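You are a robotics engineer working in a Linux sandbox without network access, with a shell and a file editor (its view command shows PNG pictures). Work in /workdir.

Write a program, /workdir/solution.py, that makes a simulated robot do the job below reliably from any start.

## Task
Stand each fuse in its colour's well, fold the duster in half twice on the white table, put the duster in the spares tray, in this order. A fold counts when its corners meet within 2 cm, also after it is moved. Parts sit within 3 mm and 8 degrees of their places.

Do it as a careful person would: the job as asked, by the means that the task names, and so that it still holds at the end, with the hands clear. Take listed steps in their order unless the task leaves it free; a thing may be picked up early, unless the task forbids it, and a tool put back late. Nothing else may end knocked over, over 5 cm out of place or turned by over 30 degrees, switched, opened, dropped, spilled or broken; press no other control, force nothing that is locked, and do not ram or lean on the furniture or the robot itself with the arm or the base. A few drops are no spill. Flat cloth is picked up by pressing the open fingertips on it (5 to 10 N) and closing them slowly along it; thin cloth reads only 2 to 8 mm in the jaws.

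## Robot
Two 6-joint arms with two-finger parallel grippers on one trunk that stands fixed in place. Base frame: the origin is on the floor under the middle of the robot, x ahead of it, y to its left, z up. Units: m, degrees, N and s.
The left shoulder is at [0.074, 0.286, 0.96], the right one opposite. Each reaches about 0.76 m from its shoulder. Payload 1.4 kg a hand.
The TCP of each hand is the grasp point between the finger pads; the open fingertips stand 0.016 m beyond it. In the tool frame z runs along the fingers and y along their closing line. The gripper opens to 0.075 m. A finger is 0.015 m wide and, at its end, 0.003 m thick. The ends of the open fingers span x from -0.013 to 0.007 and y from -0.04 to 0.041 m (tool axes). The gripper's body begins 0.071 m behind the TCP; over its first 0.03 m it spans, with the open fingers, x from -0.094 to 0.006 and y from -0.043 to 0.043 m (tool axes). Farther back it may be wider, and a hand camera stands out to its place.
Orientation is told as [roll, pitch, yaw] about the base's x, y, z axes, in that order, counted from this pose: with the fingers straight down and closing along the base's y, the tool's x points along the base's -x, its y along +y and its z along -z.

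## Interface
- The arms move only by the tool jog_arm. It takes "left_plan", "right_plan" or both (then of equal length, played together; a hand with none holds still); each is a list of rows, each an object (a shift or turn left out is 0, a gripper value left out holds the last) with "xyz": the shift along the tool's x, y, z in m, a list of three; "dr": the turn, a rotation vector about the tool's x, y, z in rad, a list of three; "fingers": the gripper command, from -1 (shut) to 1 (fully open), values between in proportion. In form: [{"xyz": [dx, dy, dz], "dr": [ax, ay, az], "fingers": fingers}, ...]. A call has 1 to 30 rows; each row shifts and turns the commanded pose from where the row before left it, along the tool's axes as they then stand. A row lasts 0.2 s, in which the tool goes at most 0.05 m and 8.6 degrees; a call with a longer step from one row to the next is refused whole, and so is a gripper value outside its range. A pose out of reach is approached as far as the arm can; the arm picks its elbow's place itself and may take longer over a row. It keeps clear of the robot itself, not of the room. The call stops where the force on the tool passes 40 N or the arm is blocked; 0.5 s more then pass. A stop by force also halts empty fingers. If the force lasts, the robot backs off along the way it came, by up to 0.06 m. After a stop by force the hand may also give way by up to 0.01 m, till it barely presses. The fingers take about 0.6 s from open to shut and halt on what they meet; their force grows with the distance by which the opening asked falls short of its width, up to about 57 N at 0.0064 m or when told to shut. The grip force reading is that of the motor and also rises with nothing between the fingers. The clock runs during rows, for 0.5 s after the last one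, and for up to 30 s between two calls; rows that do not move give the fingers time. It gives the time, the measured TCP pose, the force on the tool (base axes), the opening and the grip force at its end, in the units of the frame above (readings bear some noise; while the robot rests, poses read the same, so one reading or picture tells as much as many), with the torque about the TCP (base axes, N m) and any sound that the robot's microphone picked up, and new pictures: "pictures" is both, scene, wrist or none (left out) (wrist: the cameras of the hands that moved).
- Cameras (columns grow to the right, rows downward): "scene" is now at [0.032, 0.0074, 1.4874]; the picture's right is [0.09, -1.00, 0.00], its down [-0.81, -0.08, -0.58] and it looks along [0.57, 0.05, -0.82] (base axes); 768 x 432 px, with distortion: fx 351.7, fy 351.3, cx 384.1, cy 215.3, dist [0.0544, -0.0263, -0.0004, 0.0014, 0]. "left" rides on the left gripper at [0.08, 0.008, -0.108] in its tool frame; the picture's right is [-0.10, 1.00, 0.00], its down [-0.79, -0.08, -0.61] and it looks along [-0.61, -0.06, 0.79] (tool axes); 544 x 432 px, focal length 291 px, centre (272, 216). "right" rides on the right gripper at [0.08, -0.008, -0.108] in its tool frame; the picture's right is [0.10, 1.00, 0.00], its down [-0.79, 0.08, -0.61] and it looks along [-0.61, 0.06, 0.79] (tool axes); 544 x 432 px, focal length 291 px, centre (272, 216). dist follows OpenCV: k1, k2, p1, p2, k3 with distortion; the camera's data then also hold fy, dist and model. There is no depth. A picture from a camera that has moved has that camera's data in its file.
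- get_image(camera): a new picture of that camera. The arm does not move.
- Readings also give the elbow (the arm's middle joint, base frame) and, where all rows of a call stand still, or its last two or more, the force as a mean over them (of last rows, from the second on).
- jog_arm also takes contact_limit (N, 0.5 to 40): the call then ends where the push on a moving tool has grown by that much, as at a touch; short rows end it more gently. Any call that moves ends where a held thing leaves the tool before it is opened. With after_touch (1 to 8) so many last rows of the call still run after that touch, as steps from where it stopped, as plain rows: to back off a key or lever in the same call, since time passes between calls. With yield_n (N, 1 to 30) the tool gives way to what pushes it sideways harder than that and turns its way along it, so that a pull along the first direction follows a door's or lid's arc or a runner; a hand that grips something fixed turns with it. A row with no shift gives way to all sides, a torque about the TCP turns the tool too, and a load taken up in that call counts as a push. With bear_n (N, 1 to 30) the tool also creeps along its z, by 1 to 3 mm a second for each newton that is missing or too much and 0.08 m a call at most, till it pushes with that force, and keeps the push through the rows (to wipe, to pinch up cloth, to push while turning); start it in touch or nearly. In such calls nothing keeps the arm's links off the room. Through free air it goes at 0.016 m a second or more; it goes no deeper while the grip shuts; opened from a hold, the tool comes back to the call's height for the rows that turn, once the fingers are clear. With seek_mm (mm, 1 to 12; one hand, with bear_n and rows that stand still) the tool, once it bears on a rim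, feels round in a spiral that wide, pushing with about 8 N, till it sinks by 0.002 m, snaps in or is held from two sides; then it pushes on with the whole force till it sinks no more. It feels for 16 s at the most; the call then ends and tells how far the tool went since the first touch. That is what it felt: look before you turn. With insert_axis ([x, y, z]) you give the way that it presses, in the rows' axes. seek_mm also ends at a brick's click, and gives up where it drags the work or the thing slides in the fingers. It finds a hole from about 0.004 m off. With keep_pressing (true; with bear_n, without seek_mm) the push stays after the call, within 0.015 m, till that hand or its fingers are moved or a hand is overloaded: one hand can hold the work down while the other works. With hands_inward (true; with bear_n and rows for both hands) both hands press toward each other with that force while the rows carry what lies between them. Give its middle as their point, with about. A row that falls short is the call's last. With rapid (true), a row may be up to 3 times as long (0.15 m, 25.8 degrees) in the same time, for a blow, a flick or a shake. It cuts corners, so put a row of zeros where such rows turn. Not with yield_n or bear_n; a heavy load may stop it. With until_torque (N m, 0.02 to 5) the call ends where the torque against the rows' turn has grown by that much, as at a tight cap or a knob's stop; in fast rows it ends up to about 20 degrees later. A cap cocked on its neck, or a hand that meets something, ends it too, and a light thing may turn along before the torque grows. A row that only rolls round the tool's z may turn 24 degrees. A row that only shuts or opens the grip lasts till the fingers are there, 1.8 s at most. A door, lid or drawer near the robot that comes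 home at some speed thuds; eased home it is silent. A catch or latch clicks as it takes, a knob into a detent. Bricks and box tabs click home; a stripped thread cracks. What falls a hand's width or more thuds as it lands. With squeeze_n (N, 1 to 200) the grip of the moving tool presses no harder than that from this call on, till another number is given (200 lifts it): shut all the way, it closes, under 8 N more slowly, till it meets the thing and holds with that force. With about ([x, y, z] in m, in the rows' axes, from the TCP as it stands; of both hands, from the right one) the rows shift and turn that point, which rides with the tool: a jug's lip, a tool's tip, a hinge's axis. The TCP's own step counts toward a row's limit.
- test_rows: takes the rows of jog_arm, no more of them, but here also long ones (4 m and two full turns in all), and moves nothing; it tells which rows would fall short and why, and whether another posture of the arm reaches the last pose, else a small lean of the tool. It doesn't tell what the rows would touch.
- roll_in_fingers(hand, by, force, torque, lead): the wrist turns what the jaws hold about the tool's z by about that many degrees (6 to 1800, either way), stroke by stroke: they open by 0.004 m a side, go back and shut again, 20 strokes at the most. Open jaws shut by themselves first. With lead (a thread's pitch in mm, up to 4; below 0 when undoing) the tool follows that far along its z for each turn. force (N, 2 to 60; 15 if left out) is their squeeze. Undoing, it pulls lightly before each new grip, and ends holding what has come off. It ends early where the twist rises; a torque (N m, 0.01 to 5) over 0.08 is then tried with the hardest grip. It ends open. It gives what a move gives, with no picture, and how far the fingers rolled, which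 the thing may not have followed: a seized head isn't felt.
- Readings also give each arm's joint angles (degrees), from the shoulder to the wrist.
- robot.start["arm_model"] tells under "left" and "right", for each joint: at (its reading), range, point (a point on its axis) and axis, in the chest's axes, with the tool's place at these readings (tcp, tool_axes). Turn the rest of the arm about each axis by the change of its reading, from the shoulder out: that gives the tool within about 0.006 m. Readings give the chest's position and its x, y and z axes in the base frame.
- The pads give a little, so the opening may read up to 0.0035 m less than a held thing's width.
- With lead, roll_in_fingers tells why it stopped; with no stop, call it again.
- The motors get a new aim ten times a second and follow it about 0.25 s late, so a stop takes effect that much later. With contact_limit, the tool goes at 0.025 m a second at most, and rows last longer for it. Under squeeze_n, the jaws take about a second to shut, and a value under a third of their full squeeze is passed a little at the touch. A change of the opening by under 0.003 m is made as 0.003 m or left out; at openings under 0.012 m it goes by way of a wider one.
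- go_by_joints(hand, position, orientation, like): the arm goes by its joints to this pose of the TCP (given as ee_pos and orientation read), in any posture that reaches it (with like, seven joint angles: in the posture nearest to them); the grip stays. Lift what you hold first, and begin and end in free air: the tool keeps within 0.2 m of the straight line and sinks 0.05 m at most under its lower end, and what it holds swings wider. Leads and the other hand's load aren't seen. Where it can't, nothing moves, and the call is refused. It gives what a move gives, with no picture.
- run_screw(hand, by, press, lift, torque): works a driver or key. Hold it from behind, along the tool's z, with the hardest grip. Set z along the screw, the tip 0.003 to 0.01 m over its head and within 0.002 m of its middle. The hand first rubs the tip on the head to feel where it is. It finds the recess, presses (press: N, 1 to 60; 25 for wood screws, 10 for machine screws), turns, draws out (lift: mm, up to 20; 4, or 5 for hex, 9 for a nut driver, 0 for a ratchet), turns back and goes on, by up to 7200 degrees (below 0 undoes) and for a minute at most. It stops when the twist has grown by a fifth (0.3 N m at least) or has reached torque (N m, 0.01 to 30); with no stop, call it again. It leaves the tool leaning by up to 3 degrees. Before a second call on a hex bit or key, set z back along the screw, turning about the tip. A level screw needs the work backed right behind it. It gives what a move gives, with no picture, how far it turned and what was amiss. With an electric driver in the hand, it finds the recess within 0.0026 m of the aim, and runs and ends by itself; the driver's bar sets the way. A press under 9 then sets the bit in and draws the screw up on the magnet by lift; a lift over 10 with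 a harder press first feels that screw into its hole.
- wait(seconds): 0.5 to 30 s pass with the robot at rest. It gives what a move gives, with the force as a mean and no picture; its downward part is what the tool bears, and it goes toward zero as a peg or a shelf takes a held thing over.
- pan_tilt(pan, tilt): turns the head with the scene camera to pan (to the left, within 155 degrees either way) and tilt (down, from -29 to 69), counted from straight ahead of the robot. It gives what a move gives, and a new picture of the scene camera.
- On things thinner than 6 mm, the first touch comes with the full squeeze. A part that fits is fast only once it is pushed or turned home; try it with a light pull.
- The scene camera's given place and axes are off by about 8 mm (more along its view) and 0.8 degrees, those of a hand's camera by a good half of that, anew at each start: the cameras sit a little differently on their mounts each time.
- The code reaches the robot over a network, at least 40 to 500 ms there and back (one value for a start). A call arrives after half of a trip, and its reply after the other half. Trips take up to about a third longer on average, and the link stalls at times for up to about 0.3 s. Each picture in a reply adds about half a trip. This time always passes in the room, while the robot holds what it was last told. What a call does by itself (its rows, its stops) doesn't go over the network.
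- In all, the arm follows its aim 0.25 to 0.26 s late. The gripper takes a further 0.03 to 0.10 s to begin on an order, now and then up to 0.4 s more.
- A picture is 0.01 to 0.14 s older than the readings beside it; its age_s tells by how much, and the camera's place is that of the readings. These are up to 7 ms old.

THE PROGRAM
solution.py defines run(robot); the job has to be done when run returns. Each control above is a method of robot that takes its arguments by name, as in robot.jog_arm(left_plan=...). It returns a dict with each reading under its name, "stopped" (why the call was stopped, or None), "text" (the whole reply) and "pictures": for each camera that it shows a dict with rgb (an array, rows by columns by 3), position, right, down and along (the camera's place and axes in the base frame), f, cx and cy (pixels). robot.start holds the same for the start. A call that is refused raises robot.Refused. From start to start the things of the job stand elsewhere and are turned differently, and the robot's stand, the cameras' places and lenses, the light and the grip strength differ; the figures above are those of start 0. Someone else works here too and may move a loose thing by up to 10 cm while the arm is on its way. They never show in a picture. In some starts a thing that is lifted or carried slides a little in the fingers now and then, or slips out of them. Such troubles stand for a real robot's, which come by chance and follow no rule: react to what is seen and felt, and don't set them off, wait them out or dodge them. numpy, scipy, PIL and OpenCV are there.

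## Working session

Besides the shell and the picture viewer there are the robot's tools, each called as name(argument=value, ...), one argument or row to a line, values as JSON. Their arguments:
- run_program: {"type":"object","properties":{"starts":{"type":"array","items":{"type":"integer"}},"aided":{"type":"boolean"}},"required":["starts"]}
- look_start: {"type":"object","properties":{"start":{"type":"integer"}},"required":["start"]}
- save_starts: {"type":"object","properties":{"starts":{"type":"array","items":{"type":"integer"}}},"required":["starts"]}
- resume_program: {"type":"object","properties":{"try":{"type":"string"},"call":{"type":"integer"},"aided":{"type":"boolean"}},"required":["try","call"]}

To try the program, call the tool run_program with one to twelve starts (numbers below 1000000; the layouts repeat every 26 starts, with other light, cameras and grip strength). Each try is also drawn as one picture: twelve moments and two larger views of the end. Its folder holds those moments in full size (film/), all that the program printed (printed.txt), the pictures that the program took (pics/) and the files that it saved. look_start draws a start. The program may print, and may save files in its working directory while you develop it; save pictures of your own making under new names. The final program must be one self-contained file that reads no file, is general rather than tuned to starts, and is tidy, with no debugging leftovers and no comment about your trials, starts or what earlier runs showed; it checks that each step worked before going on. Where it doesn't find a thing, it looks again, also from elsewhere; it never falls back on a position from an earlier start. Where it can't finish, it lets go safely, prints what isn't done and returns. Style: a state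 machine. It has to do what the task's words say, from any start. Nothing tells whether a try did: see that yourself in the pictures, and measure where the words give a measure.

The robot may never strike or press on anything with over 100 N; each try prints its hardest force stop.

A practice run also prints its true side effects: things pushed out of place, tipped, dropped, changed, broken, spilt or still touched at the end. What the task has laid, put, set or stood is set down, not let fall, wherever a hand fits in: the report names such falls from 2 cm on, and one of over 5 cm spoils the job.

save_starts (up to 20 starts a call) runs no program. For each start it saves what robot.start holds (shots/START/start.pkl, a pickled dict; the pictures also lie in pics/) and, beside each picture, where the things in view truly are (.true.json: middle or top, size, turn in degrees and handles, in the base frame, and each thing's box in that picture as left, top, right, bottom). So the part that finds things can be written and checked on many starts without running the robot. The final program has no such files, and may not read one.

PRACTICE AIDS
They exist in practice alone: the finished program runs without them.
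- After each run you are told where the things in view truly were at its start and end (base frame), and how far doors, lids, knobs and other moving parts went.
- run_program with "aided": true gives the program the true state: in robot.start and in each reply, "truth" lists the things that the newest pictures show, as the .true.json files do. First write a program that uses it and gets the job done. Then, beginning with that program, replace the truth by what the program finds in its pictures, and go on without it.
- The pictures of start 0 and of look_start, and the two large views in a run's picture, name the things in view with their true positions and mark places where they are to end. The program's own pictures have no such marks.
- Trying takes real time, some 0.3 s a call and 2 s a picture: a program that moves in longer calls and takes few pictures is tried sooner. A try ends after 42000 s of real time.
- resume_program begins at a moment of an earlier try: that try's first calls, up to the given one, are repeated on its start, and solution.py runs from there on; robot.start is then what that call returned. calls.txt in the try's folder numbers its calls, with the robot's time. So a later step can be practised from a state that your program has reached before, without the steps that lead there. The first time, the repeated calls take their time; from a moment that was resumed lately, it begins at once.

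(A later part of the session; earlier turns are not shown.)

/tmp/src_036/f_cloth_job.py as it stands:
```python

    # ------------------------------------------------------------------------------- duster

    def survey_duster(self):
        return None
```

```bash
cd /workdir && wc -l src/*.py dev/*.py && cat src/f_cloth_job.py
```

```text
   254 src/a_geom.py
   302 src/b_vision.py
   281 src/c_rig.py
   120 src/d_cloth_vision.py
   331 src/e_job.py
   383 src/f_cloth_job.py
     5 src/z_main.py
    21 dev/at.py
    10 dev/balls.py
    36 dev/base0.py
    22 dev/build.py
    83 dev/cal1.py
    38 dev/cal2.py
    26 dev/cal3.py
    59 dev/cal4.py
    11 dev/calls.py
    16 dev/e1.py
     7 dev/e2.py
    15 dev/e3.py
    20 dev/e4.py
    22 dev/e5.py
     8 dev/ed.py
    21 dev/grid.py
   128 dev/lib.py
    81 dev/mock.py
    20 dev/mos.py
    39 dev/off.py
    43 dev/plan2.py
    20 dev/sum.py
    23 dev/t1.py
    10 dev/t2.py
    31 dev/t3.py
     9 dev/t4.py
    20 dev/t5.py
     5 dev/t6.py
    27 dev/t7.py
     7 dev/t8.py
    19 dev/t_held.py
     9 dev/w1.py
   114 dev/w2.py
    77 dev/wrap.py
    70 dev/x0.py
    23 dev/x1.py
    46 dev/x10.py
    19 dev/x2.py
    33 dev/x3.py
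    45 dev/x4.py
    37 dev/x5.py
    27 dev/x6.py
    48 dev/x7.py
    35 dev/x8.py
    63 dev/x9.py
   174 dev/y0.py
    36 dev/y1.py
   164 dev/y2.py
   103 dev/y3.py
    55 dev/y4.py
     1 dev/ytr.py
  3752 total
    # ------------------------------------------------------------------------ handling cloth

    def holds_cloth(self, hands=HANDS):
        return all(0.0006 < self.rig.opening(hand) < 0.016 for hand in hands)

    def close_look(self, hand, guess, height=0.0, play=0):
        """A corner of the duster as a hand's own camera places it, or None."""
        guess = Corner(at_level(guess.tip, self.felt[hand] + height), guess.bearing)
        corner = Outline(self.rig.look(hand), guess.tip, 0.12, 0.001).square_corner(guess, play)
        note('  corner', hand, corner and (np.round(1e3 * corner.tip, 1), np.round(1e3 * (corner.tip - guess.tip)), corner.bearing - guess.bearing, corner.plainness))
        return corner

    def hover(self, pinches, height=0.06):
        self.rig.travel({hand: within_reach(hand, *tips_at(*pinch.spot(Pinch.OPENING, height)))
                         for hand, pinch in pinches.items()},
                        self.level(height + 0.04), opening=Pinch.OPENING)

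    def approach(self, corners, plan, height=0.0):
        """Hover over corners and see them from close by; gives the pinches planned for them."""
        self.hover({hand: plan(hand, corner) for hand, corner in corners.items()})
        seen = {hand: self.close_look(hand, corner, height, 18) for hand, corner in corners.items()}
        return {hand: plan(hand, seen[hand]) for hand in seen} if all(seen.values()) else None

    def pinch_up(self, pinches):
        """Press the open fingertips down and close them slowly; tells whether they hold cloth."""
        rig = self.rig
        rises = rig.press({hand: pinch.spot(Pinch.OPENING) for hand, pinch in pinches.items()},
                          Pinch.FORCE)
        if rises is None:
            return False
        for hand, pinch in pinches.items():
            pinch.pin = pinch.pin + rises[hand] * UP
            self.felt[hand] = pinch.pin[2] - pinch.thickness
        widths = np.linspace(Pinch.OPENING, 0.015, 8)[1:]
        rig.move({hand: [pressing(hand, *pinch.spot(width), Pinch.FORCE) for width in [*widths, 0.004]]
                  for hand, pinch in pinches.items()}, opening=[*widths, 0], onward=True)
        for hand in pinches:
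            if rig.opening(hand) > 0.009 or rig.reply[hand + '_gripper_force'] < 30:
                rig.grip([hand], 0)
        note('   closed', {h: (round(1e3 * rig.opening(h), 1), p.lean, np.round(1e3 * (rig.fingertips(h) - p.pin)))
                           for h, p in pinches.items()})
        return self.holds_cloth(pinches)

    def lead(self, spots, **options):
        """Lead each hand's fingertips through its spots (point, axes), as near as they reach."""
        return self.rig.move({hand: [within_reach(hand, *tips_at(*spot)) for spot in way]
                              for hand, way in spots.items()}, **options)

    def sweep(self, path, yaws, step):
        """Lead both hands abreast over the bench: path gives depth, half their span and height."""
        self.lead({hand: [(self.bench.point(depth, side * half, height), tool(yaws[hand]))
                          for depth, half, height in path] for hand, side in SIDE.items()}, step=step)

    def let_go(self, hands=HANDS, opening=0.06):
        """Open the fingers and lift them off the cloth."""
        rig = self.rig
        rig.grip(hands, opening)
        self.lead({hand: [(rig.fingertips(hand) + rise * UP, rig.pose(hand)[1]) for rise in (0.002, 0.06)]
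                   for hand in hands}, step=0.012, onward=True)

    def drop_step(self):
        """Lower whatever cloth is held onto the table and let go, to begin anew from how it lies."""
        rig = self.rig
        low = {hand: [(at_level(rig.fingertips(hand), self.level(0.03)), rig.pose(hand)[1])]
               for hand in HANDS if self.holds_cloth([hand])}
        if low:
            self.lead(low, step=0.02)
        self.let_go()
        return self.survey_duster

    # -------------------------------------------------------------------------------- duster

    def choose_places(self):
        """Choose the bench (the middle of the near edge of the spread duster), and the place for
        the second fold (the near right corner of the strip): both near, but well on the table."""
        def on_table(point):
            return self.tray.local(point)[0] > TABLE_EDGE + 0.02

        benches = [Frame([x, y, self.tray.table], yaw) for x, y, yaw in itertools.product(
            np.arange(0.3, 0.45, 0.005), np.arange(0.18, 0.3, 0.01), range(2, 16, 2))]
        self.bench = min((bench for bench in benches if on_table(bench.point(-0.01, -0.19)) and on_table(bench.point(-0.01, 0.19)) and min(
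            self.tray.clearance(bench.point(depth, -0.19)) for depth in (0, 0.18, 0.3)) > 0.05),
            key=lambda bench: bench.origin @ [1, 0.5, 0] + 0.001 * bench.yaw, default=None)
        places = [Frame([x, y, self.tray.table], 15) for x, y in itertools.product(
            np.arange(0.385, 0.45, 0.005), np.arange(0.08, 0.15, 0.005))]
        self.place = next((place for place in places if self.tray.clearance(place.origin) > 0.2
                           and on_table(place.origin) and on_table(place.point(0, DUSTER_SIDE))), None)
        if not (self.bench and self.place):
            raise Trouble('there is no room within reach to fold the duster')
        note('bench', self.bench.origin, self.bench.yaw, self.place.origin)
        self.felt = dict.fromkeys(HANDS, self.tray.table)
        return self.survey_duster

    def survey_duster(self):
        """See from the head how the duster lies, and so whether the last step has worked."""
        self.park(['left'])
        self.park()
        outline = Outline(self.rig.look('scene'), self.bench.point(0.2, -0.1), 0.6)
        if outline.area < 0.008:
            self.turn_head(self.attempt('find the duster', 5))
            return self.survey_duster
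        self.duster, depth, width = outline.box(self.place.yaw)
        whole = abs(outline.area / (depth * width) - 1) < 0.08
        note('survey', self.duster.origin, self.duster.yaw, 'size', depth, width, outline.area / (depth * width))
        self.corners = {hand: outline.farthest(self.duster.yaw + 135 * SIDE[hand]) for hand in HANDS}
        halved = [abs(size - DUSTER_SIDE / 2) < 0.035 for size in (depth, width)]
        long = abs(gap(*[corner.tip for corner in self.corners.values()]) - DUSTER_SIDE) < 0.025
        if self.folds == 2 and whole and all(halved):
            inside = self.tray.clearance(outline.rim).max() < 0.01
            return self.finish if inside else self.place_square
        if self.folds and whole and halved[0] and long:
            return self.place_strip
        self.folds = 0
        if depth > 0.28 and long:
            return self.pinch_edge
        self.corners = dict(zip(HANDS, sorted(outline.corners()[:2], key=lambda c: -c.tip[1])))
        return self.pinch_heap

    def pinch_heap(self):
        """Take the two corners that lie plainest."""
        def plan(hand, corner):
            ahead = heading(corner.tip - ARM_BASE[hand])
            return Pinch(hand, corner.inside(0.024), ahead + wrapped(corner.bearing - ahead, 90), 0)

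        self.attempt('spread the duster', 6)
        if len(self.corners) < 2:
            raise Trouble('no two corners of the duster lie free')
        self.pinches = self.approach(self.corners, plan)
        return self.spread if self.pinches and self.pinch_up(self.pinches) else self.drop_step

    def spread(self):
        """Let the duster hang from its corners, and lay it down away from the robot."""
        yaws, halfway = {}, {}
        for hand, pinch in self.pinches.items():
            swing = wrapped(self.bench.yaw + 45 * SIDE[hand] - self.corners[hand].bearing)
            yaws[hand] = np.clip(pinch.yaw + swing, -110, 125)
            halfway[hand] = (pinch.yaw + yaws[hand]) / 2
        self.lead({hand: [pinch.spot(0, 0.025)] for hand, pinch in self.pinches.items()},
                  step=0.012, onward=True)
        self.sweep([(0.16, 0.13, 0.16)], halfway, 0.03)
        if not self.holds_cloth():
            return self.drop_step
        self.sweep([(0.12, 0.15, 0.3), (0.06, 0.16, 0.39), (0, 0.16, 0.39)], yaws, 0.03)
        self.sweep(np.r_[np.linspace((0.01, 0.162, 0.35), (0.3, 0.162, 0.08), 7), [(0.32, 0.162, 0.03)]],
                   yaws, 0.022)
        self.let_go()
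        return self.survey_duster

    def pinch_edge(self):
        """Take the near corners of the spread duster."""
        def plan(hand, corner):
            return Pinch(hand, corner.inside(EDGE_PINCH[hand]), corner.bearing - 90 * SIDE[hand], SIDE[hand])

        self.attempt('make the first fold', 6)
        self.pinches = self.approach(self.corners, plan)
        return self.lay_half if self.pinches and self.pinch_up(self.pinches) else self.drop_step

    def lay_half(self):
        """Let the duster hang, and lay its lower half down with the free edge toward the robot."""
        yaws = {hand: self.bench.yaw + 45 * SIDE[hand] for hand in HANDS}
        self.lead({hand: [(pinch.pin + 0.025 * UP, tool(pinch.yaw, pinch.lean))]
                   for hand, pinch in self.pinches.items()}, step=0.012, onward=True)
        if not self.holds_cloth():
            return self.drop_step
        self.sweep([(0.03, 0.16, 0.15), (0, 0.166, 0.3), (-0.06, 0.166, 0.38)], yaws, 0.03)
        self.sweep(np.r_[[(-0.04, 0.166, 0.36)], np.linspace((0.05, 0.166, 0.325), (0.27, 0.166, 0.11), 6)],
                   yaws, 0.022)
        return self.fold_back if self.holds_cloth() else self.drop_step

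    def fold_back(self):
        """The first fold: bring the held corners back onto the free ones."""
        def spots(corners, *stages):
            """Each stage: how far short of the corners, inward from them, and up."""
            return {hand: [(at_level(Frame(corner.tip, yaw).point(short, -FIRST_SHIFT - SIDE[hand] * inward),
                                     self.felt[hand] + height), tool(yaw + 45 * SIDE[hand]))
                           for short, inward, height in stages] for hand, corner in corners.items()}

        outline = Outline(self.rig.look('scene'), self.bench.point(0.1, 0), 0.35)
        if outline.area < 0.03:
            return self.drop_step
        left, right = (outline.farthest(self.bench.yaw + 135 * SIDE[hand]).tip for hand in HANDS)
        yaw, middle = heading(left - right) - 90, (left + right) / 2
        note('laid', middle, yaw, gap(left, right))
        if abs(gap(left, right) - DUSTER_SIDE) > 0.035 or gap(middle, self.bench.origin) > 0.16:
            return self.drop_step
        free = {hand: Corner(Frame(middle, yaw).point(0, side * DUSTER_SIDE / 2), yaw + 135 * side)
                for hand, side in SIDE.items()}
        self.lead(spots(free, (0.19, 0.02, 0.142), (0.14, 0.02, 0.146), (0.095, 0.02, 0.131)), step=0.016)
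        seen = {}
        for stage in (0.055, 0.022, 0.075), (0.042, 0.022, 0.055), (0.075, 0.022, 0.075):
            self.lead(spots(free, stage), step=0.014)
            seen = {hand: seen.get(hand) or self.close_look(hand, free[hand]) for hand in HANDS}
            if all(seen.values()):
                break
        free = {hand: seen[hand] or free[hand] for hand in HANDS}
        self.set_down(spots(free, (0.028, 0.024, 0.04), (0.026, 0.024, 0.028)))
        self.let_go(opening=FULL_OPENING)
        self.folds = 1
        return self.survey_duster

    def set_down(self, spots):
        """Lead the held cloth through its spots, and to the last of them with care."""
        self.lead({hand: way[:-1] for hand, way in spots.items()}, step=0.012)
        self.rig.arrive({hand: within_reach(hand, *tips_at(*way[-1])) for hand, way in spots.items()},
                        passes=2)
        note('   aimed', {h: np.round(1e3 * self.rig.fingertips(h), 1) for h in spots}, peek(self, spots))

    def place_strip(self):
        """Slide the strip, under a fingertip at each end, to where both hands reach its right end."""
        def plan(hand, corner):
            return Pinch(hand, corner.inside(0.05), corner.bearing - 90 * SIDE[hand], 0, 2)

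        rig = self.rig
        self.attempt('make the second fold', 6)
        starts = self.approach(self.corners, plan, LAYER)
        if not starts:
            return self.survey_duster
        rig.grip(HANDS, 0)
        rises = rig.press({hand: start.spot(0) for hand, start in starts.items()}, 4)
        if rises is None:
            return self.drop_step
        span = gap(starts['left'].pin, starts['right'].pin)
        ends = {hand: Pinch(hand, at_level(self.place.point(0.03, 0.036 + span * (hand == 'left')),
                                           starts[hand].pin[2] + rises[hand]),
                            self.place.yaw + 45 * SIDE[hand], 0, 0) for hand in HANDS}
        rig.move({hand: [pressing(hand, *end.spot(0), 4)] for hand, end in ends.items()},
                 step=0.008, onward=True)
        self.let_go(opening=0)
        note('   placed', peek(self, ['left']))
        return self.raise_end

    def scoop(self, way):
        """Slide the right hand's lower fingertip along the table, through spots (point, axes), and
        close on the cloth that has come to lie on it; tells whether there is any."""
        def jaws(point, axes, opening, rise):
            return point + axes[:, 1] * (opening + 0.0046) / 2 + rise * UP, axes

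        rig, wide = self.rig, 0.048
        rig.travel({'right': tips_at(*jaws(*way[0], wide, 0.04))}, self.level(0.07), opening=wide)
        rises = rig.press({'right': jaws(*way[0], wide, 0)}, 1)
        if rises is None:
            return False
        for spot in way[1:]:
            rig.move({'right': [pressing('right', *jaws(*spot, wide, rises['right']), 1)]}, step=0.006, onward=True)
            note('   slid', np.round(1e3 * (rig.fingertips('right') - jaws(*spot, wide, rises['right'])[0])), peek(self, ['right']))
        rig.move({'right': [tips_at(*jaws(*way[-1], width, rises['right'] + 0.003)) for width in (0.032, 0.02, 0.012)]},
                 opening=[0.03, 0.014, 0], onward=True)
        rig.grip(['right'], 0)
        note('   closed', {'right': (round(1e3 * rig.opening('right'), 1), 0)}, peek(self, ['right']), in_tool(self))
        return self.holds_cloth(['right'])

    def raise_end(self):
        """Pinch the strip's right end at its crease in the left hand, and raise it a little."""
        def plan(hand, corner):
            pin = Frame(corner.tip, corner.bearing + 45).point(-CREASE_INSET, CREASE_PINCH)
            return Pinch(hand, at_level(pin, self.felt[hand]), corner.bearing + 45, -1, 2)

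        place = self.place
        self.lead({'left': [(place.point(0.1, 0.3, 0.1), tool(place.yaw)), (place.point(0.19, 0.25, 0.08), tool(place.yaw))],
                   'right': [(place.point(0.02, 0, 0.11), sidelong(place.yaw + 40, 60, -70)),
                             (place.point(-0.005, -0.025, 0.07), sidelong(place.yaw + ENTRY[2], 35, -90))]})
        self.pinches = self.approach({'left': Corner(place.point(0.18, 0), place.yaw - 45)}, plan, 3 * LAYER)
        if not (self.pinches and self.pinch_up(self.pinches)):
            return self.drop_step
        pinch = self.pinches['left']
        self.lead({'left': [(Frame(pinch.pin, place.yaw).point(share * RAISE[0], 0, share * RAISE[1]), stance(place.yaw, pinch.lean, share * 30))
                            for share in (0.4, 1)]}, step=0.012, onward=True)
        return self.take_corners

    def take_corners(self):
        """Run a finger of the right hand under the raised end to its two corners, and take them."""
        place = self.place
        self.rig.grip(['right'], 0.048)
        corner = self.close_look('right', Corner(place.origin, place.yaw - 135), LAYER, 18)
        if not corner:
            return self.drop_step
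        end = Frame(at_level(corner.tip, self.felt['right']), place.yaw)
        entry = end.local(self.rig.fingertips('left'))[0] - 0.17 + ENTRY[0]
        way = (entry, -0.015, ENTRY[2]), (entry, *ENTRY[1:]), HOLD
        held = self.scoop([(end.point(depth, left), sidelong(place.yaw + by, 28, -90)) for depth, left, by in way])
        return self.fold_over if held else self.drop_step

    def fold_over(self):
        """The second fold: lift the right end, which draws the strip along, and turn it over."""
        def spots(origins, *stages):
            """Each stage: how far left and up, and the right hand's bearing, slope and roll."""
            return {hand: [(Frame(origins[hand], yaw).point(0, left, height),
                            stance(yaw, lean, 38) if hand == 'left' else sidelong(yaw + right[0], *right[1:]))
                           for left, height, right in stages] for hand in HANDS}

        def landings(corners):
            return {hand: at_level(Frame(corner.tip, yaw).point(*LANDING[hand]), self.felt[hand] + LAND_Z[hand])
                    for hand, corner in corners.items()}

        yaw, lean = self.place.yaw, self.pinches['left'].lean
        grips = {hand: at_level(self.rig.fingertips(hand), self.felt[hand]) for hand in HANDS}
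        self.lead(spots(grips, (-0.02, 0.05, (HOLD[2], 32, -75)), (-0.11, 0.085, (15, 35, -45)),
                        (-0.16, 0.135, (5, 35, -20)), (-0.19, 0.155, (0, 35, -10))), step=0.014, onward=True)
        outline = Outline(self.rig.look('scene'), self.place.point(0.1, 0), 0.25)
        if outline.area < 0.012 or not self.holds_cloth():
            return self.drop_step
        stack = outline.farthest(yaw + 135)
        note('   stack', stack.tip, in_tool(self))
        fixed = {'right': stack, 'left': Corner(Frame(stack.tip, yaw).point(0.18, 0), yaw + 45)}
        self.lead(spots(landings(fixed), (-0.12, 0.12, (-4, 38, 30))), step=0.014)
        seen = {}
        for left, height in (-0.055, 0.075), (-0.03, 0.045), (-0.075, 0.09):
            self.lead(spots(landings(fixed), (left, height, (-8, 40, 60))), step=0.014)
            seen = {hand: seen.get(hand) or self.close_look(hand, fixed[hand], 2 * LAYER) for hand in HANDS}
            if all(seen.values()):
                break
        fixed = {hand: seen[hand] or fixed[hand] for hand in HANDS}
        self.set_down(spots(landings(fixed), (-0.006, 0.014, LAND_POSE), (0, 0, LAND_POSE)))
        note('   landed', in_tool(self))
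        self.let_go(['left'])
        self.slip_out()
        self.folds = 2
        return self.survey_duster

    def slip_out(self):
        """Open the right hand a little, and draw its lower finger out from under the cloth."""
        rig = self.rig
        rig.grip(['right'], 0.022)
        tips, axes = rig.fingertips('right'), rig.pose('right')[1]
        back = unit(flat(WRIST_IN_TOOL @ axes.T))
        rig.move({'right': [tips_at(tips + out * back + rise * UP, turn(np.radians(steeper) * np.cross(back, UP)) @ axes)
                            for out, rise, steeper in ((0.025, 0.004, 8), (0.045, 0.014, 18), (0.05, 0.06, 24))]},
                 step=0.008, onward=True)
        note('   released', peek(self, ['right']))

    def place_square(self):
        """Slide the folded duster, under the open fingertips, into line with the tray's bay."""
        rig, tray = self.rig, self.tray
        self.attempt('put the duster in the tray', 5)
        goal = Frame(tray.point(TRAY_BAY - 0.11, TRAY_HALF_WIDTH + 0.18), tray.yaw)
        start, end = (Pinch('right', at_level(frame.point(0.06, 0.08), self.felt['right']), frame.yaw + 15, 0, 4)
                      for frame in (self.duster, goal))
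        start.lean = end.lean = max(start.lean, end.lean)
        self.hover({'right': start}, 0.03)
        rises = rig.press({'right': start.spot(Pinch.OPENING)}, 4)
        if rises is None:
            return self.drop_step
        rig.move({'right': [pressing('right', *end.spot(Pinch.OPENING, rises['right']), 4)]}, step=0.012, onward=True)
        self.let_go(['right'], Pinch.OPENING)
        self.duster = goal
        note('   placed', peek(self, ['right']))
        return self.take_square

    def take_square(self):
        """Take the folded duster by its right edge, which is the second crease."""
        self.hover({'right': Pinch('right', self.duster.point(0.02, 0.02), self.duster.yaw, 0)})
        corner = self.close_look('right', Corner(self.duster.origin, self.duster.yaw - 135), 2 * LAYER, 18)
        if not corner:
            return self.survey_duster
        square = Frame(at_level(corner.tip, self.felt['right']), corner.bearing + 135)
        way = [square.point(0.088, left) for left in (-0.018, 0.04)]
        axes = self.from_the_right([point + rise * UP for point in way for rise in (0.02, 0.07)], 28)
        return self.stow if self.scoop([(point, axes) for point in way]) else self.drop_step

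    def from_the_right(self, points, slope):
        """Upright-closing axes that point as far to the left as lets the right hand reach points."""
        for by in range(60, 0, -5):
            axes = sidelong(self.tray.yaw + by, slope, -90)
            if all(reachable('right', *tips_at(point, axes), elbow=30) for point in points):
                break
        note('   by', by)
        return axes

    def stow(self):
        """Draw the duster along the table, over the tray's rim and into its bay."""
        depth, first = self.tray.local(self.rig.fingertips('right'))
        way = [at_level(self.tray.point(np.interp(left, (0.15, first), (TRAY_BAY - 0.005, depth)), left), self.felt['right'] + height)
               for left, height in ((first - 0.02, 0.03), (0.17, 0.065), (0.1, 0.065), (0, 0.05), (-0.055, 0.034), (-0.06, 0.026))]
        axes = self.from_the_right(way, 38)
        self.lead({'right': [(point, axes) for point in way[:3]]}, step=0.01, onward=True)
        if not self.holds_cloth(['right']):
            return self.drop_step
        self.set_down({'right': [(point, axes) for point in way[3:]]})
        self.slip_out()
        return self.survey_duster

    def finish(self):
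        self.to_do.clear()
```

```bash
cd /workdir && cat dev/mock.py dev/w1.py && cat src/a_geom.py
```

```text
"""Kinematic mock with a crude renderer: smoke test of solution.py (fuse part)."""
import sys,os,json,pickle
os.makedirs('/tmp/mock',exist_ok=True); os.chdir('/tmp/mock'); os.system('rm -f *')
exec(open('/workdir/solution.py').read())
S=int(sys.argv[1]); st=pickle.load(open(f'/workdir/shots/{S}/start.pkl','rb'))
T={t['name']:t for c in ('left','right','scene') for t in json.load(open(f'/workdir/shots/{S}/pics/000_{c}.true.json'))['things']}
tt=T['spares tray']; yaw=tt['yaw']+90
TR=Tray(at_level((np.array(tt['top'])-0.158*toward(yaw)) if 'top' in tt else np.array(tt['centre'])-0.127*toward(yaw),0.7622),yaw,COLOURS)
RGB=dict(green=(60,170,80),red=(210,55,55),blue=(65,110,230),yellow=(235,200,40),white=(235,235,235))
class Mock:
    class Refused(Exception): pass
    def __init__(s):
        s.p={h:np.array(st[h+'_ee_pos']) for h in HANDS}; s.R={h:axes_of(*st[h+'_orientation']) for h in HANDS}; s.w={h:0.075 for h in HANDS}; s.t=0; s.held=None; s.c={h:(s.p[h],s.R[h]) for h in HANDS}; s.a={}
        s.cam={h:((np.array(st['pictures'][h]['position'])-s.p[h])@s.R[h], s.R[h].T@View(st['pictures'][h]).axes) for h in HANDS}
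        s.F={c:Fuse(c,T[c+' spare fuse']['centre']) for c in COLOURS}; s.start=s.reply()
    def reply(s,**k):
        r={'clock':s.t,'stopped':None,'text':'','head pan, tilt':[0,55],**k}
        for h in HANDS: r.update({h+'_ee_pos':s.p[h].tolist(),h+'_orientation':Rotation.from_matrix(s.R[h]*[-1,1,-1]).as_euler('xyz',True).tolist(),h+'_grip_width':s.w[h],h+'_wrist_force':[0,0,0],h+'_gripper_force':40})
        return r
    def pan_tilt(s,**k): return s.reply()
    def wait(s,**k): return s.reply()
    def jog_arm(s,**k):
        least=1
        for i,h in itertools.product(range(31),HANDS):
            rows=k.get(h+'_plan',[]); assert len(rows)<=30
            if h=='left' and 0<i<=max(len(k.get(g+'_plan',[])) for g in HANDS): least=min(least,clearance(*[(s.p[g],s.R[g]) for g in HANDS]))
            if i==30 and h=='left' and least<0.06: note('   CLEARANCE',round(1e3*least))
            for row in rows[i:i+1]:
                d,w=np.array(row.get('xyz',[0,0,0])),np.array(row.get('dr',[0,0,0])); assert np.linalg.norm(d)<=0.05 and np.linalg.norm(w)<0.15
                cp,cR=s.c[h]; s.c[h]=cp+cR@d,cR@turn(w); s.t+=0.2; q=np.radians(posture(h,*s.c[h])[0])
                s.a[h]=np.clip(s.a.get(h,q),q-1.15*Rig.PLAY,q+1.15*Rig.PLAY); s.p[h],s.R[h]=jointed(h,*s.c[h],s.a[h]-q)
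                tip=s.p[h]+s.R[h]@[0.002,0,0.016]
                if tip[2]<0.741:
                    _,J,P=posture(h,s.p[h],s.R[h]); lever=np.cross(J,tip-P)@UP; dq=lever/np.array([80,80,80,40,10,10.]); s.p[h],s.R[h]=jointed(h,s.p[h],s.R[h],dq*(0.741-tip[2])/(dq@lever))
                if not reachable(h,s.p[h],s.R[h],20): note('   unreachable',h,s.p[h],posture(h,s.p[h],s.R[h])[0].round())
                if 'fingers' in row:
                    s.w[h]=(row['fingers']+1)*0.0375
                    near=[f for f in s.F.values() if np.linalg.norm(f.top-s.p[h])<0.03]
                    if h=='right':
                        if s.w[h]<0.022 and near: f=near[0]; s.w[h]=0.021; s.held=(f.colour,(f.middle-s.p[h])@s.R[h],f.axis@s.R[h])
                        elif s.held: s.F[s.held[0]]=Fuse(s.held[0],at_level(s.F[s.held[0]].middle,0.773)); s.held=None
                if CLOTH and s.w[h]<0.004: s.w[h]=0.004
                if h=='right' and s.held: s.F[s.held[0]]=Fuse(s.held[0],s.p[h]+s.R[h]@s.held[1],s.R[h]@s.held[2])
        return s.reply()
    def get_image(s,camera):
        pic=dict(st['pictures'][camera])
        if camera!='scene':
            A=s.R[camera]@s.cam[camera][1]; pic.update(position=s.p[camera]+s.R[camera]@s.cam[camera][0],right=A[:,0],down=A[:,1],along=A[:,2])
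        v=View(pic); Z=3; im=np.full((v.rgb.shape[0]*Z,v.rgb.shape[1]*Z,3),185,np.uint8)
        def poly(P,c):
            if (((P-v.position)@v.axes)[:,2]>0.01).all(): cv2.fillConvexPoly(im,cv2.convexHull(np.int32((v.project(P)*Z+1)*16)),c,8,4)
        poly(np.array([TR.point(a,b,WELL_TOP) for a in (-.033,.287) for b in (-.128,.128)]),(65,65,72))
        for c in COLOURS: poly(TR.well(c)+circle(RING_RADIUS)[0],RGB[c]); poly(TR.well(c)+circle(WELL_RADIUS)[0],(20,20,20))
        for f in sorted(s.F.values(),key=lambda f:-np.linalg.norm(f.middle-v.position)):
            sp=f.spokes(v,np.linspace(0,6.283,30)); low=max(-0.029,0.7622-f.middle[2]) if TR.clearance(f.middle)<0 else -0.029
            for a,b,c in ((-0.029,-0.017,(120,)*3),(-0.017,0.017,RGB[f.colour]),(0.017,0.029,(120,)*3),(0.029,0.029,(150,)*3)):
                if b>low: poly(np.concatenate([f.middle+z*f.axis+FUSE_RADIUS*sp for z in (max(a,low),b)]),c)
            poly(f.top+FUSE_DOT*sp,RGB[f.colour])
        if CLOTH:
            P=cloth(); [poly(np.array([P[0]+(P[1]-P[0])*(i+a)/8+(P[3]-P[0])*(j+b)/8 for a in (0,1) for b in (0,1)]),(235,130,40)) for i in range(8) for j in range(8)]; TRUTH['duster']=dict(own_corners=P.tolist(),top_z=0.75)
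        if camera!='scene':
            for side in (-1,1): poly(s.p[camera]+np.array([[.0046,side*(s.w[camera]/2+.0023),.0158],[0.0046,side*s.w[camera]/2,-.05],[0.0046,side*(s.w[camera]/2+.03),-.05]])@s.R[camera].T,(35,35,35))
        pic['rgb']=cv2.resize(im,None,fx=1/Z,fy=1/Z,interpolation=cv2.INTER_AREA)
        return s.reply(pictures={camera:pic})
CLOTH=len(sys.argv)>2
_init=Job.__init__
def init(self,robot): global JOB; JOB=self; _init(self,robot)
Job.__init__=init
def cloth():
    states=[l.split()[1] for l in open('states.txt')]
    def rect(F,d,r,l,n=0): return np.array([F.point(x,y) for x,y in ((n,l),(n,r),(d,r),(d,l))])
    if 'stow' in states: return rect(JOB.tray,0.25,-0.09,0.09,0.065)
    if 'pinch_square' in states: return rect(JOB.duster,0.185,0,0.185)
    if 'fold_over' in states: return rect(JOB.place,0.18,0.025,0.21)
    if 'pinch_strip' in states: return rect(JOB.place,0.18,0,0.37)
    if 'fold_back' in states: return rect(JOB.bench,0.22,-0.185,0.185,0.04)
    if 'spread' in states: return rect(JOB.bench,0.39,-0.165,0.205,0.02)
    o=TR.point(0.13,0.51); R=turn(np.radians(TR.yaw-9)*UP)
    return np.array([o+R@[x,y,0] for x,y in ((0.104,0.122),(-0.12,-0.01),(-0.016,-0.102),(0.2,-0.045))])
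exec(open('/workdir/dev/balls.py').read())
t=time.time(); run(Mock()); print('time',time.time()-t)
def survey_fuses(self): return self.choose_places
Job.survey_fuses = survey_fuses
def pinch_heap(self, old=Job.pinch_heap): return old(self) if self.tries['spread the duster'] < 2 and not self.tries['make the first fold'] else None
Job.pinch_heap = pinch_heap
def place_strip(self, old=Job.place_strip): return old(self) if self.tries['make the second fold'] < 2 else None
Job.place_strip = place_strip
def place_square(self, old=Job.place_square): return old(self) if self.tries['put the duster in the tray'] < 2 and self.tray.clearance(self.duster.origin) > 0 else None
Job.place_square = place_square
TABLE = [dict(), dict(RAISE=(0.012, 0.07)), dict(ENTRY=(0.09, 0.04, 70))]
"""Stand the fuses in their wells, fold the duster twice and lay it in the spares tray.

The job is a state machine (class Job, at the end). Both arms and all three cameras are first
calibrated against the coloured rings of the wells, so that everything afterwards is measured
and commanded in one frame, which is the base frame as far as it can be told.
"""
import collections
import copy
import itertools

import cv2
import numpy as np
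from scipy import ndimage
from scipy.spatial.transform import Rotation

HANDS = ('left', 'right')
SIDE = {'left': 1, 'right': -1}
COLOURS = ('green', 'red', 'blue', 'yellow', 'white')
UP = np.array([0.0, 0.0, 1.0])

# The robot (m).
ARM_BASE = {'left': np.array([0.06, 0.3, 0.96]), 'right': np.array([0.06, -0.3, 0.96])}
SHOULDER_OFFSET, UPPER_ARM, FOREARM, WRIST_LINK = 0.02, 0.264, 0.2523, 0.0735
ELBOW_STRAIGHT = 13.76                        # the elbow's reading when the arm is straight
WRIST_IN_TOOL = np.array([-0.044, 0.0, -0.167])
CAMERA_IN_TOOL = np.array([0.08, 0.0, -0.108])
FINGERTIPS = np.array([0.002, 0.0, 0.016])
OPEN_APEXES = np.array([[0.0046, -0.0398, 0.0158], [0.0046, 0.0398, 0.0158]])  # as the camera sees
FULL_OPENING = 0.075
JOINT_STIFFNESS = np.array([80.0, 80, 80, 40, 10, 10])      # N m per rad
STAND_FRONT, STAND_TOP = 0.175, 0.92          # the plate that carries the arms

# The things (m).
FUSE_LENGTH, FUSE_CAP, FUSE_BEVEL = 0.058, 0.014, 0.0003
FUSE_RADIUS, FUSE_BODY, FUSE_DOT = 0.011, 0.0108, 0.005     # radii of caps, body and coloured dot
RING_RADIUS, WELL_RADIUS, WELL_PITCH = 0.0211, 0.012, 0.051
WELL_TOP, WELL_FLOOR = 0.0222, 0.004          # over the table
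TRAY_FRONT, TRAY_BACK, TRAY_HALF_WIDTH, TRAY_HEIGHT = -0.033, 0.287, 0.128, 0.03  # from the wells
TRAY_BAY = 0.158                              # from the wells to the middle of the duster's bay
BAY_HALF, BAY_FLOOR = 0.123, 0.004
DUSTER_SIDE, LAYER, PRESSED_LAYER = 0.37, 0.002, 0.00075


class Trouble(Exception):
    """A step that cannot be finished."""


# ---------------------------------------------------------------------------------- geometry

def unit(v):
    v = np.asarray(v, float)
    return v / max(np.linalg.norm(v), 1e-12)


def flat(v):
    return np.asarray(v, float) * [1, 1, 0]


def gap(a, b):
    """The level distance between two points."""
    return float(np.linalg.norm(flat(a) - flat(b)))


def at_level(p, z):
    return np.array([p[0], p[1], z])


def toward(degrees):
    return np.array([np.cos(np.radians(degrees)), np.sin(np.radians(degrees)), 0.0])


def heading(v):
    return float(np.degrees(np.arctan2(v[1], v[0])))


def wrapped(degrees, period=360):
    return (degrees + period / 2) % period - period / 2


def turn(vector):
    return Rotation.from_rotvec(vector).as_matrix()


def turn_between(start, end):
    """The rotation vector, in base axes, that takes one set of axes to another."""
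    return Rotation.from_matrix(end @ start.T).as_rotvec()


def axes_of(roll, pitch, yaw):
    return Rotation.from_euler('xyz', [roll, pitch, yaw], degrees=True).as_matrix() * [-1, 1, -1]


def tool(yaw, lean=0.0, bearing=None):
    """Tool axes, fingers down and turned by yaw, then leaned to point toward the bearing."""
    bearing = yaw if bearing is None else bearing
    return turn(-np.radians(lean) * toward(bearing + 90)) @ axes_of(0, 0, yaw)


def stance(yaw, lean, tilt):
    """Tool axes that are leaned to point ahead, with the wrist then tilted over to the left."""
    return turn(-np.radians(tilt) * toward(yaw)) @ tool(yaw, lean)


def sidelong(bearing, slope, roll):
    """Tool axes that point along a bearing, down a slope. Rolled by 90, they close upright."""
    axes = tool(bearing, 90 - slope)
    return turn(-np.radians(roll) * axes[:, 2]) @ axes


def tips_at(point, axes):
    """The pose that has the fingertips at a point."""
    return point - axes @ FINGERTIPS, axes


def posture(hand, position, axes):
    """Joint angles (degrees), joint axes and points on them for a TCP pose."""
    wrist = position + axes @ WRIST_IN_TOOL
    out = unit(flat(wrist - ARM_BASE[hand]))
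    side = np.cross(UP, out)
    link = unit(axes[:, 2] - side * (axes[:, 2] @ side))
    shoulder = ARM_BASE[hand] + SHOULDER_OFFSET * out
    knuckle = wrist - WRIST_LINK * link
    span = knuckle - shoulder
    cosine = (span @ span - UPPER_ARM ** 2 - FOREARM ** 2) / (2 * UPPER_ARM * FOREARM)
    bend = np.arccos(np.clip(cosine, -1, 1))
    lift = np.arctan2(span @ out, span[2]) - np.arctan2(FOREARM * np.sin(bend),
                                                       UPPER_ARM + FOREARM * np.cos(bend))
    elbow = shoulder + UPPER_ARM * (np.sin(lift) * out + np.cos(lift) * UP)
    pitch = np.arctan2(link @ out, link[2]) % (2 * np.pi) - lift - bend
    across = np.cross(side, link)
    roll = np.arctan2(np.cross(across, axes[:, 0]) @ axes[:, 2], across @ axes[:, 0])
    angles = np.degrees([np.arctan2(out[1], out[0]), lift, bend, pitch,
                         np.arcsin(axes[:, 2] @ side), roll])
    angles[2:4] += [ELBOW_STRAIGHT, -ELBOW_STRAIGHT]
    return (angles, np.array([UP, side, side, side, -across, axes[:, 2]]),
            np.array([ARM_BASE[hand], shoulder, elbow, knuckle, wrist, wrist]))


def reachable(hand, position, axes, elbow=38):
    """Whether the arm takes this pose with its joints off their ends, and clear of its stand."""
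    q = posture(hand, position, axes)[0]
    if not (q[1] < 110 and elbow < q[2] < 166 and abs(q[3]) < 83 and abs(q[4]) < 75
            and abs(q[5]) < 112):
        return False
    body = [CAMERA_IN_TOOL] + [[x, y, -0.085] for x in (-0.075, -0.01) for y in (-0.04, 0.04)]
    points = position + np.array(body) @ axes.T
    return bool(np.all((points[:, 0] > STAND_FRONT + 0.03) | (points[:, 2] > STAND_TOP + 0.03)))


class View:
    """A picture with its camera's pose and lens."""

    def __init__(self, picture):
        self.rgb, self.edges = picture['rgb'], None
        self.position = np.array(picture['position'], float)
        u, _, vt = np.linalg.svd(np.array([picture[k] for k in ('right', 'down', 'along')]).T)
        self.axes = u @ vt
        self.focal = np.array([picture['f'], picture.get('fy', picture['f'])])
        self.centre = np.array([picture['cx'], picture['cy']]) - 0.5
        self.dist = np.array(picture.get('dist', np.zeros(5)), float)

    def moved(self, shift, rotation, pivot=None):
        pivot = self.position if pivot is None else pivot
        other, matrix = copy.copy(self), turn(rotation)
        other.position = pivot + shift + matrix @ (self.position - pivot)
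        other.axes = matrix @ self.axes
        return other

    def distorted(self, n):
        k1, k2, p1, p2, k3 = self.dist
        x, y = n[..., 0], n[..., 1]
        r2 = np.minimum(x * x + y * y, 2.0)
        gain = 1 + r2 * (k1 + r2 * (k2 + r2 * k3))
        return np.stack([x * gain + 2 * p1 * x * y + p2 * (r2 + 2 * x * x),
                         y * gain + 2 * p2 * x * y + p1 * (r2 + 2 * y * y)], -1)

    def project(self, points):
        local = (np.asarray(points) - self.position) @ self.axes
        n = local[..., :2] / np.maximum(local[..., 2:], 1e-3)
        return (self.distorted(n) if self.dist.any() else n) * self.focal + self.centre

    def rays(self, pixels):
        n = seen = (np.asarray(pixels, float) - self.centre) / self.focal
        for _ in range(5 if self.dist.any() else 0):
            n = n + seen - self.distorted(n)
        return np.concatenate([n, np.ones_like(n[..., :1])], -1) @ self.axes.T

    def on_level(self, pixels, z):
        rays = self.rays(pixels)
        return self.position + rays * (z - self.position[2]) / np.minimum(rays[..., 2:], -1e-3)

    def shows(self, points, margin=0):
        pixels, size = self.project(points), np.array(self.rgb.shape[1::-1])
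        return np.all((pixels >= margin) & (pixels <= size - 1 - margin), -1)

    def sample(self, points, image=None):
        """The picture's values (or those of an image of its size) at some points in space."""
        pixels = self.project(points).astype(np.float32)
        grid = pixels.reshape(1, -1, 2) if pixels.ndim < 3 else pixels
        values = cv2.remap(self.rgb if image is None else image, grid, None, cv2.INTER_LINEAR,
                           borderMode=cv2.BORDER_REPLICATE)
        return values.reshape(pixels.shape[:-1] + values.shape[2:])


class Plan:
    """A level grid of points, onto which pictures are laid to be seen from straight above."""

    def __init__(self, middle, half, cell):
        self.cell, self.origin = cell, np.asarray(middle, float) - [half, half, 0]
        steps = np.arange(int(round(2 * half / cell)) + 1)
        self.points = self.point(np.stack(np.meshgrid(steps, steps), -1))

    def point(self, cells):
        cells = np.asarray(cells, float)
        return self.origin + self.cell * np.concatenate([cells, 0 * cells[..., :1]], -1)

    def cells(self, points):
        return (np.asarray(points) - self.origin)[..., :2] / self.cell


class Frame:
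    """A place with a heading; points are told by how far ahead, to the left and up they lie."""

    def __init__(self, origin, yaw):
        self.origin, self.yaw = np.asarray(origin, float), float(yaw)

    def point(self, depth, left, height=0.0):
        return self.origin + depth * toward(self.yaw) + left * toward(self.yaw + 90) + height * UP

    def local(self, points):
        offset = np.asarray(points) - self.origin
        return offset @ toward(self.yaw), offset @ toward(self.yaw + 90)


class Tray(Frame):
    """The spares tray, placed by its middle well; heights count from the table."""

    def __init__(self, origin, yaw, order):
        super().__init__(origin, yaw)
        self.order, self.table = list(order), self.origin[2] - WELL_TOP

    def point(self, depth, left, height=0.0):
        return super().point(depth, left, height - WELL_TOP)

    def well(self, colour):
        return self.point(0, WELL_PITCH * (2 - self.order.index(colour)), WELL_TOP)

    def clearance(self, points):
        """How far points lie outside the tray's outline (below zero: inside)."""
        depth, left = self.local(points)
        return np.maximum(np.maximum(TRAY_FRONT - depth, depth - TRAY_BACK),
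                          np.abs(left) - TRAY_HALF_WIDTH)
```

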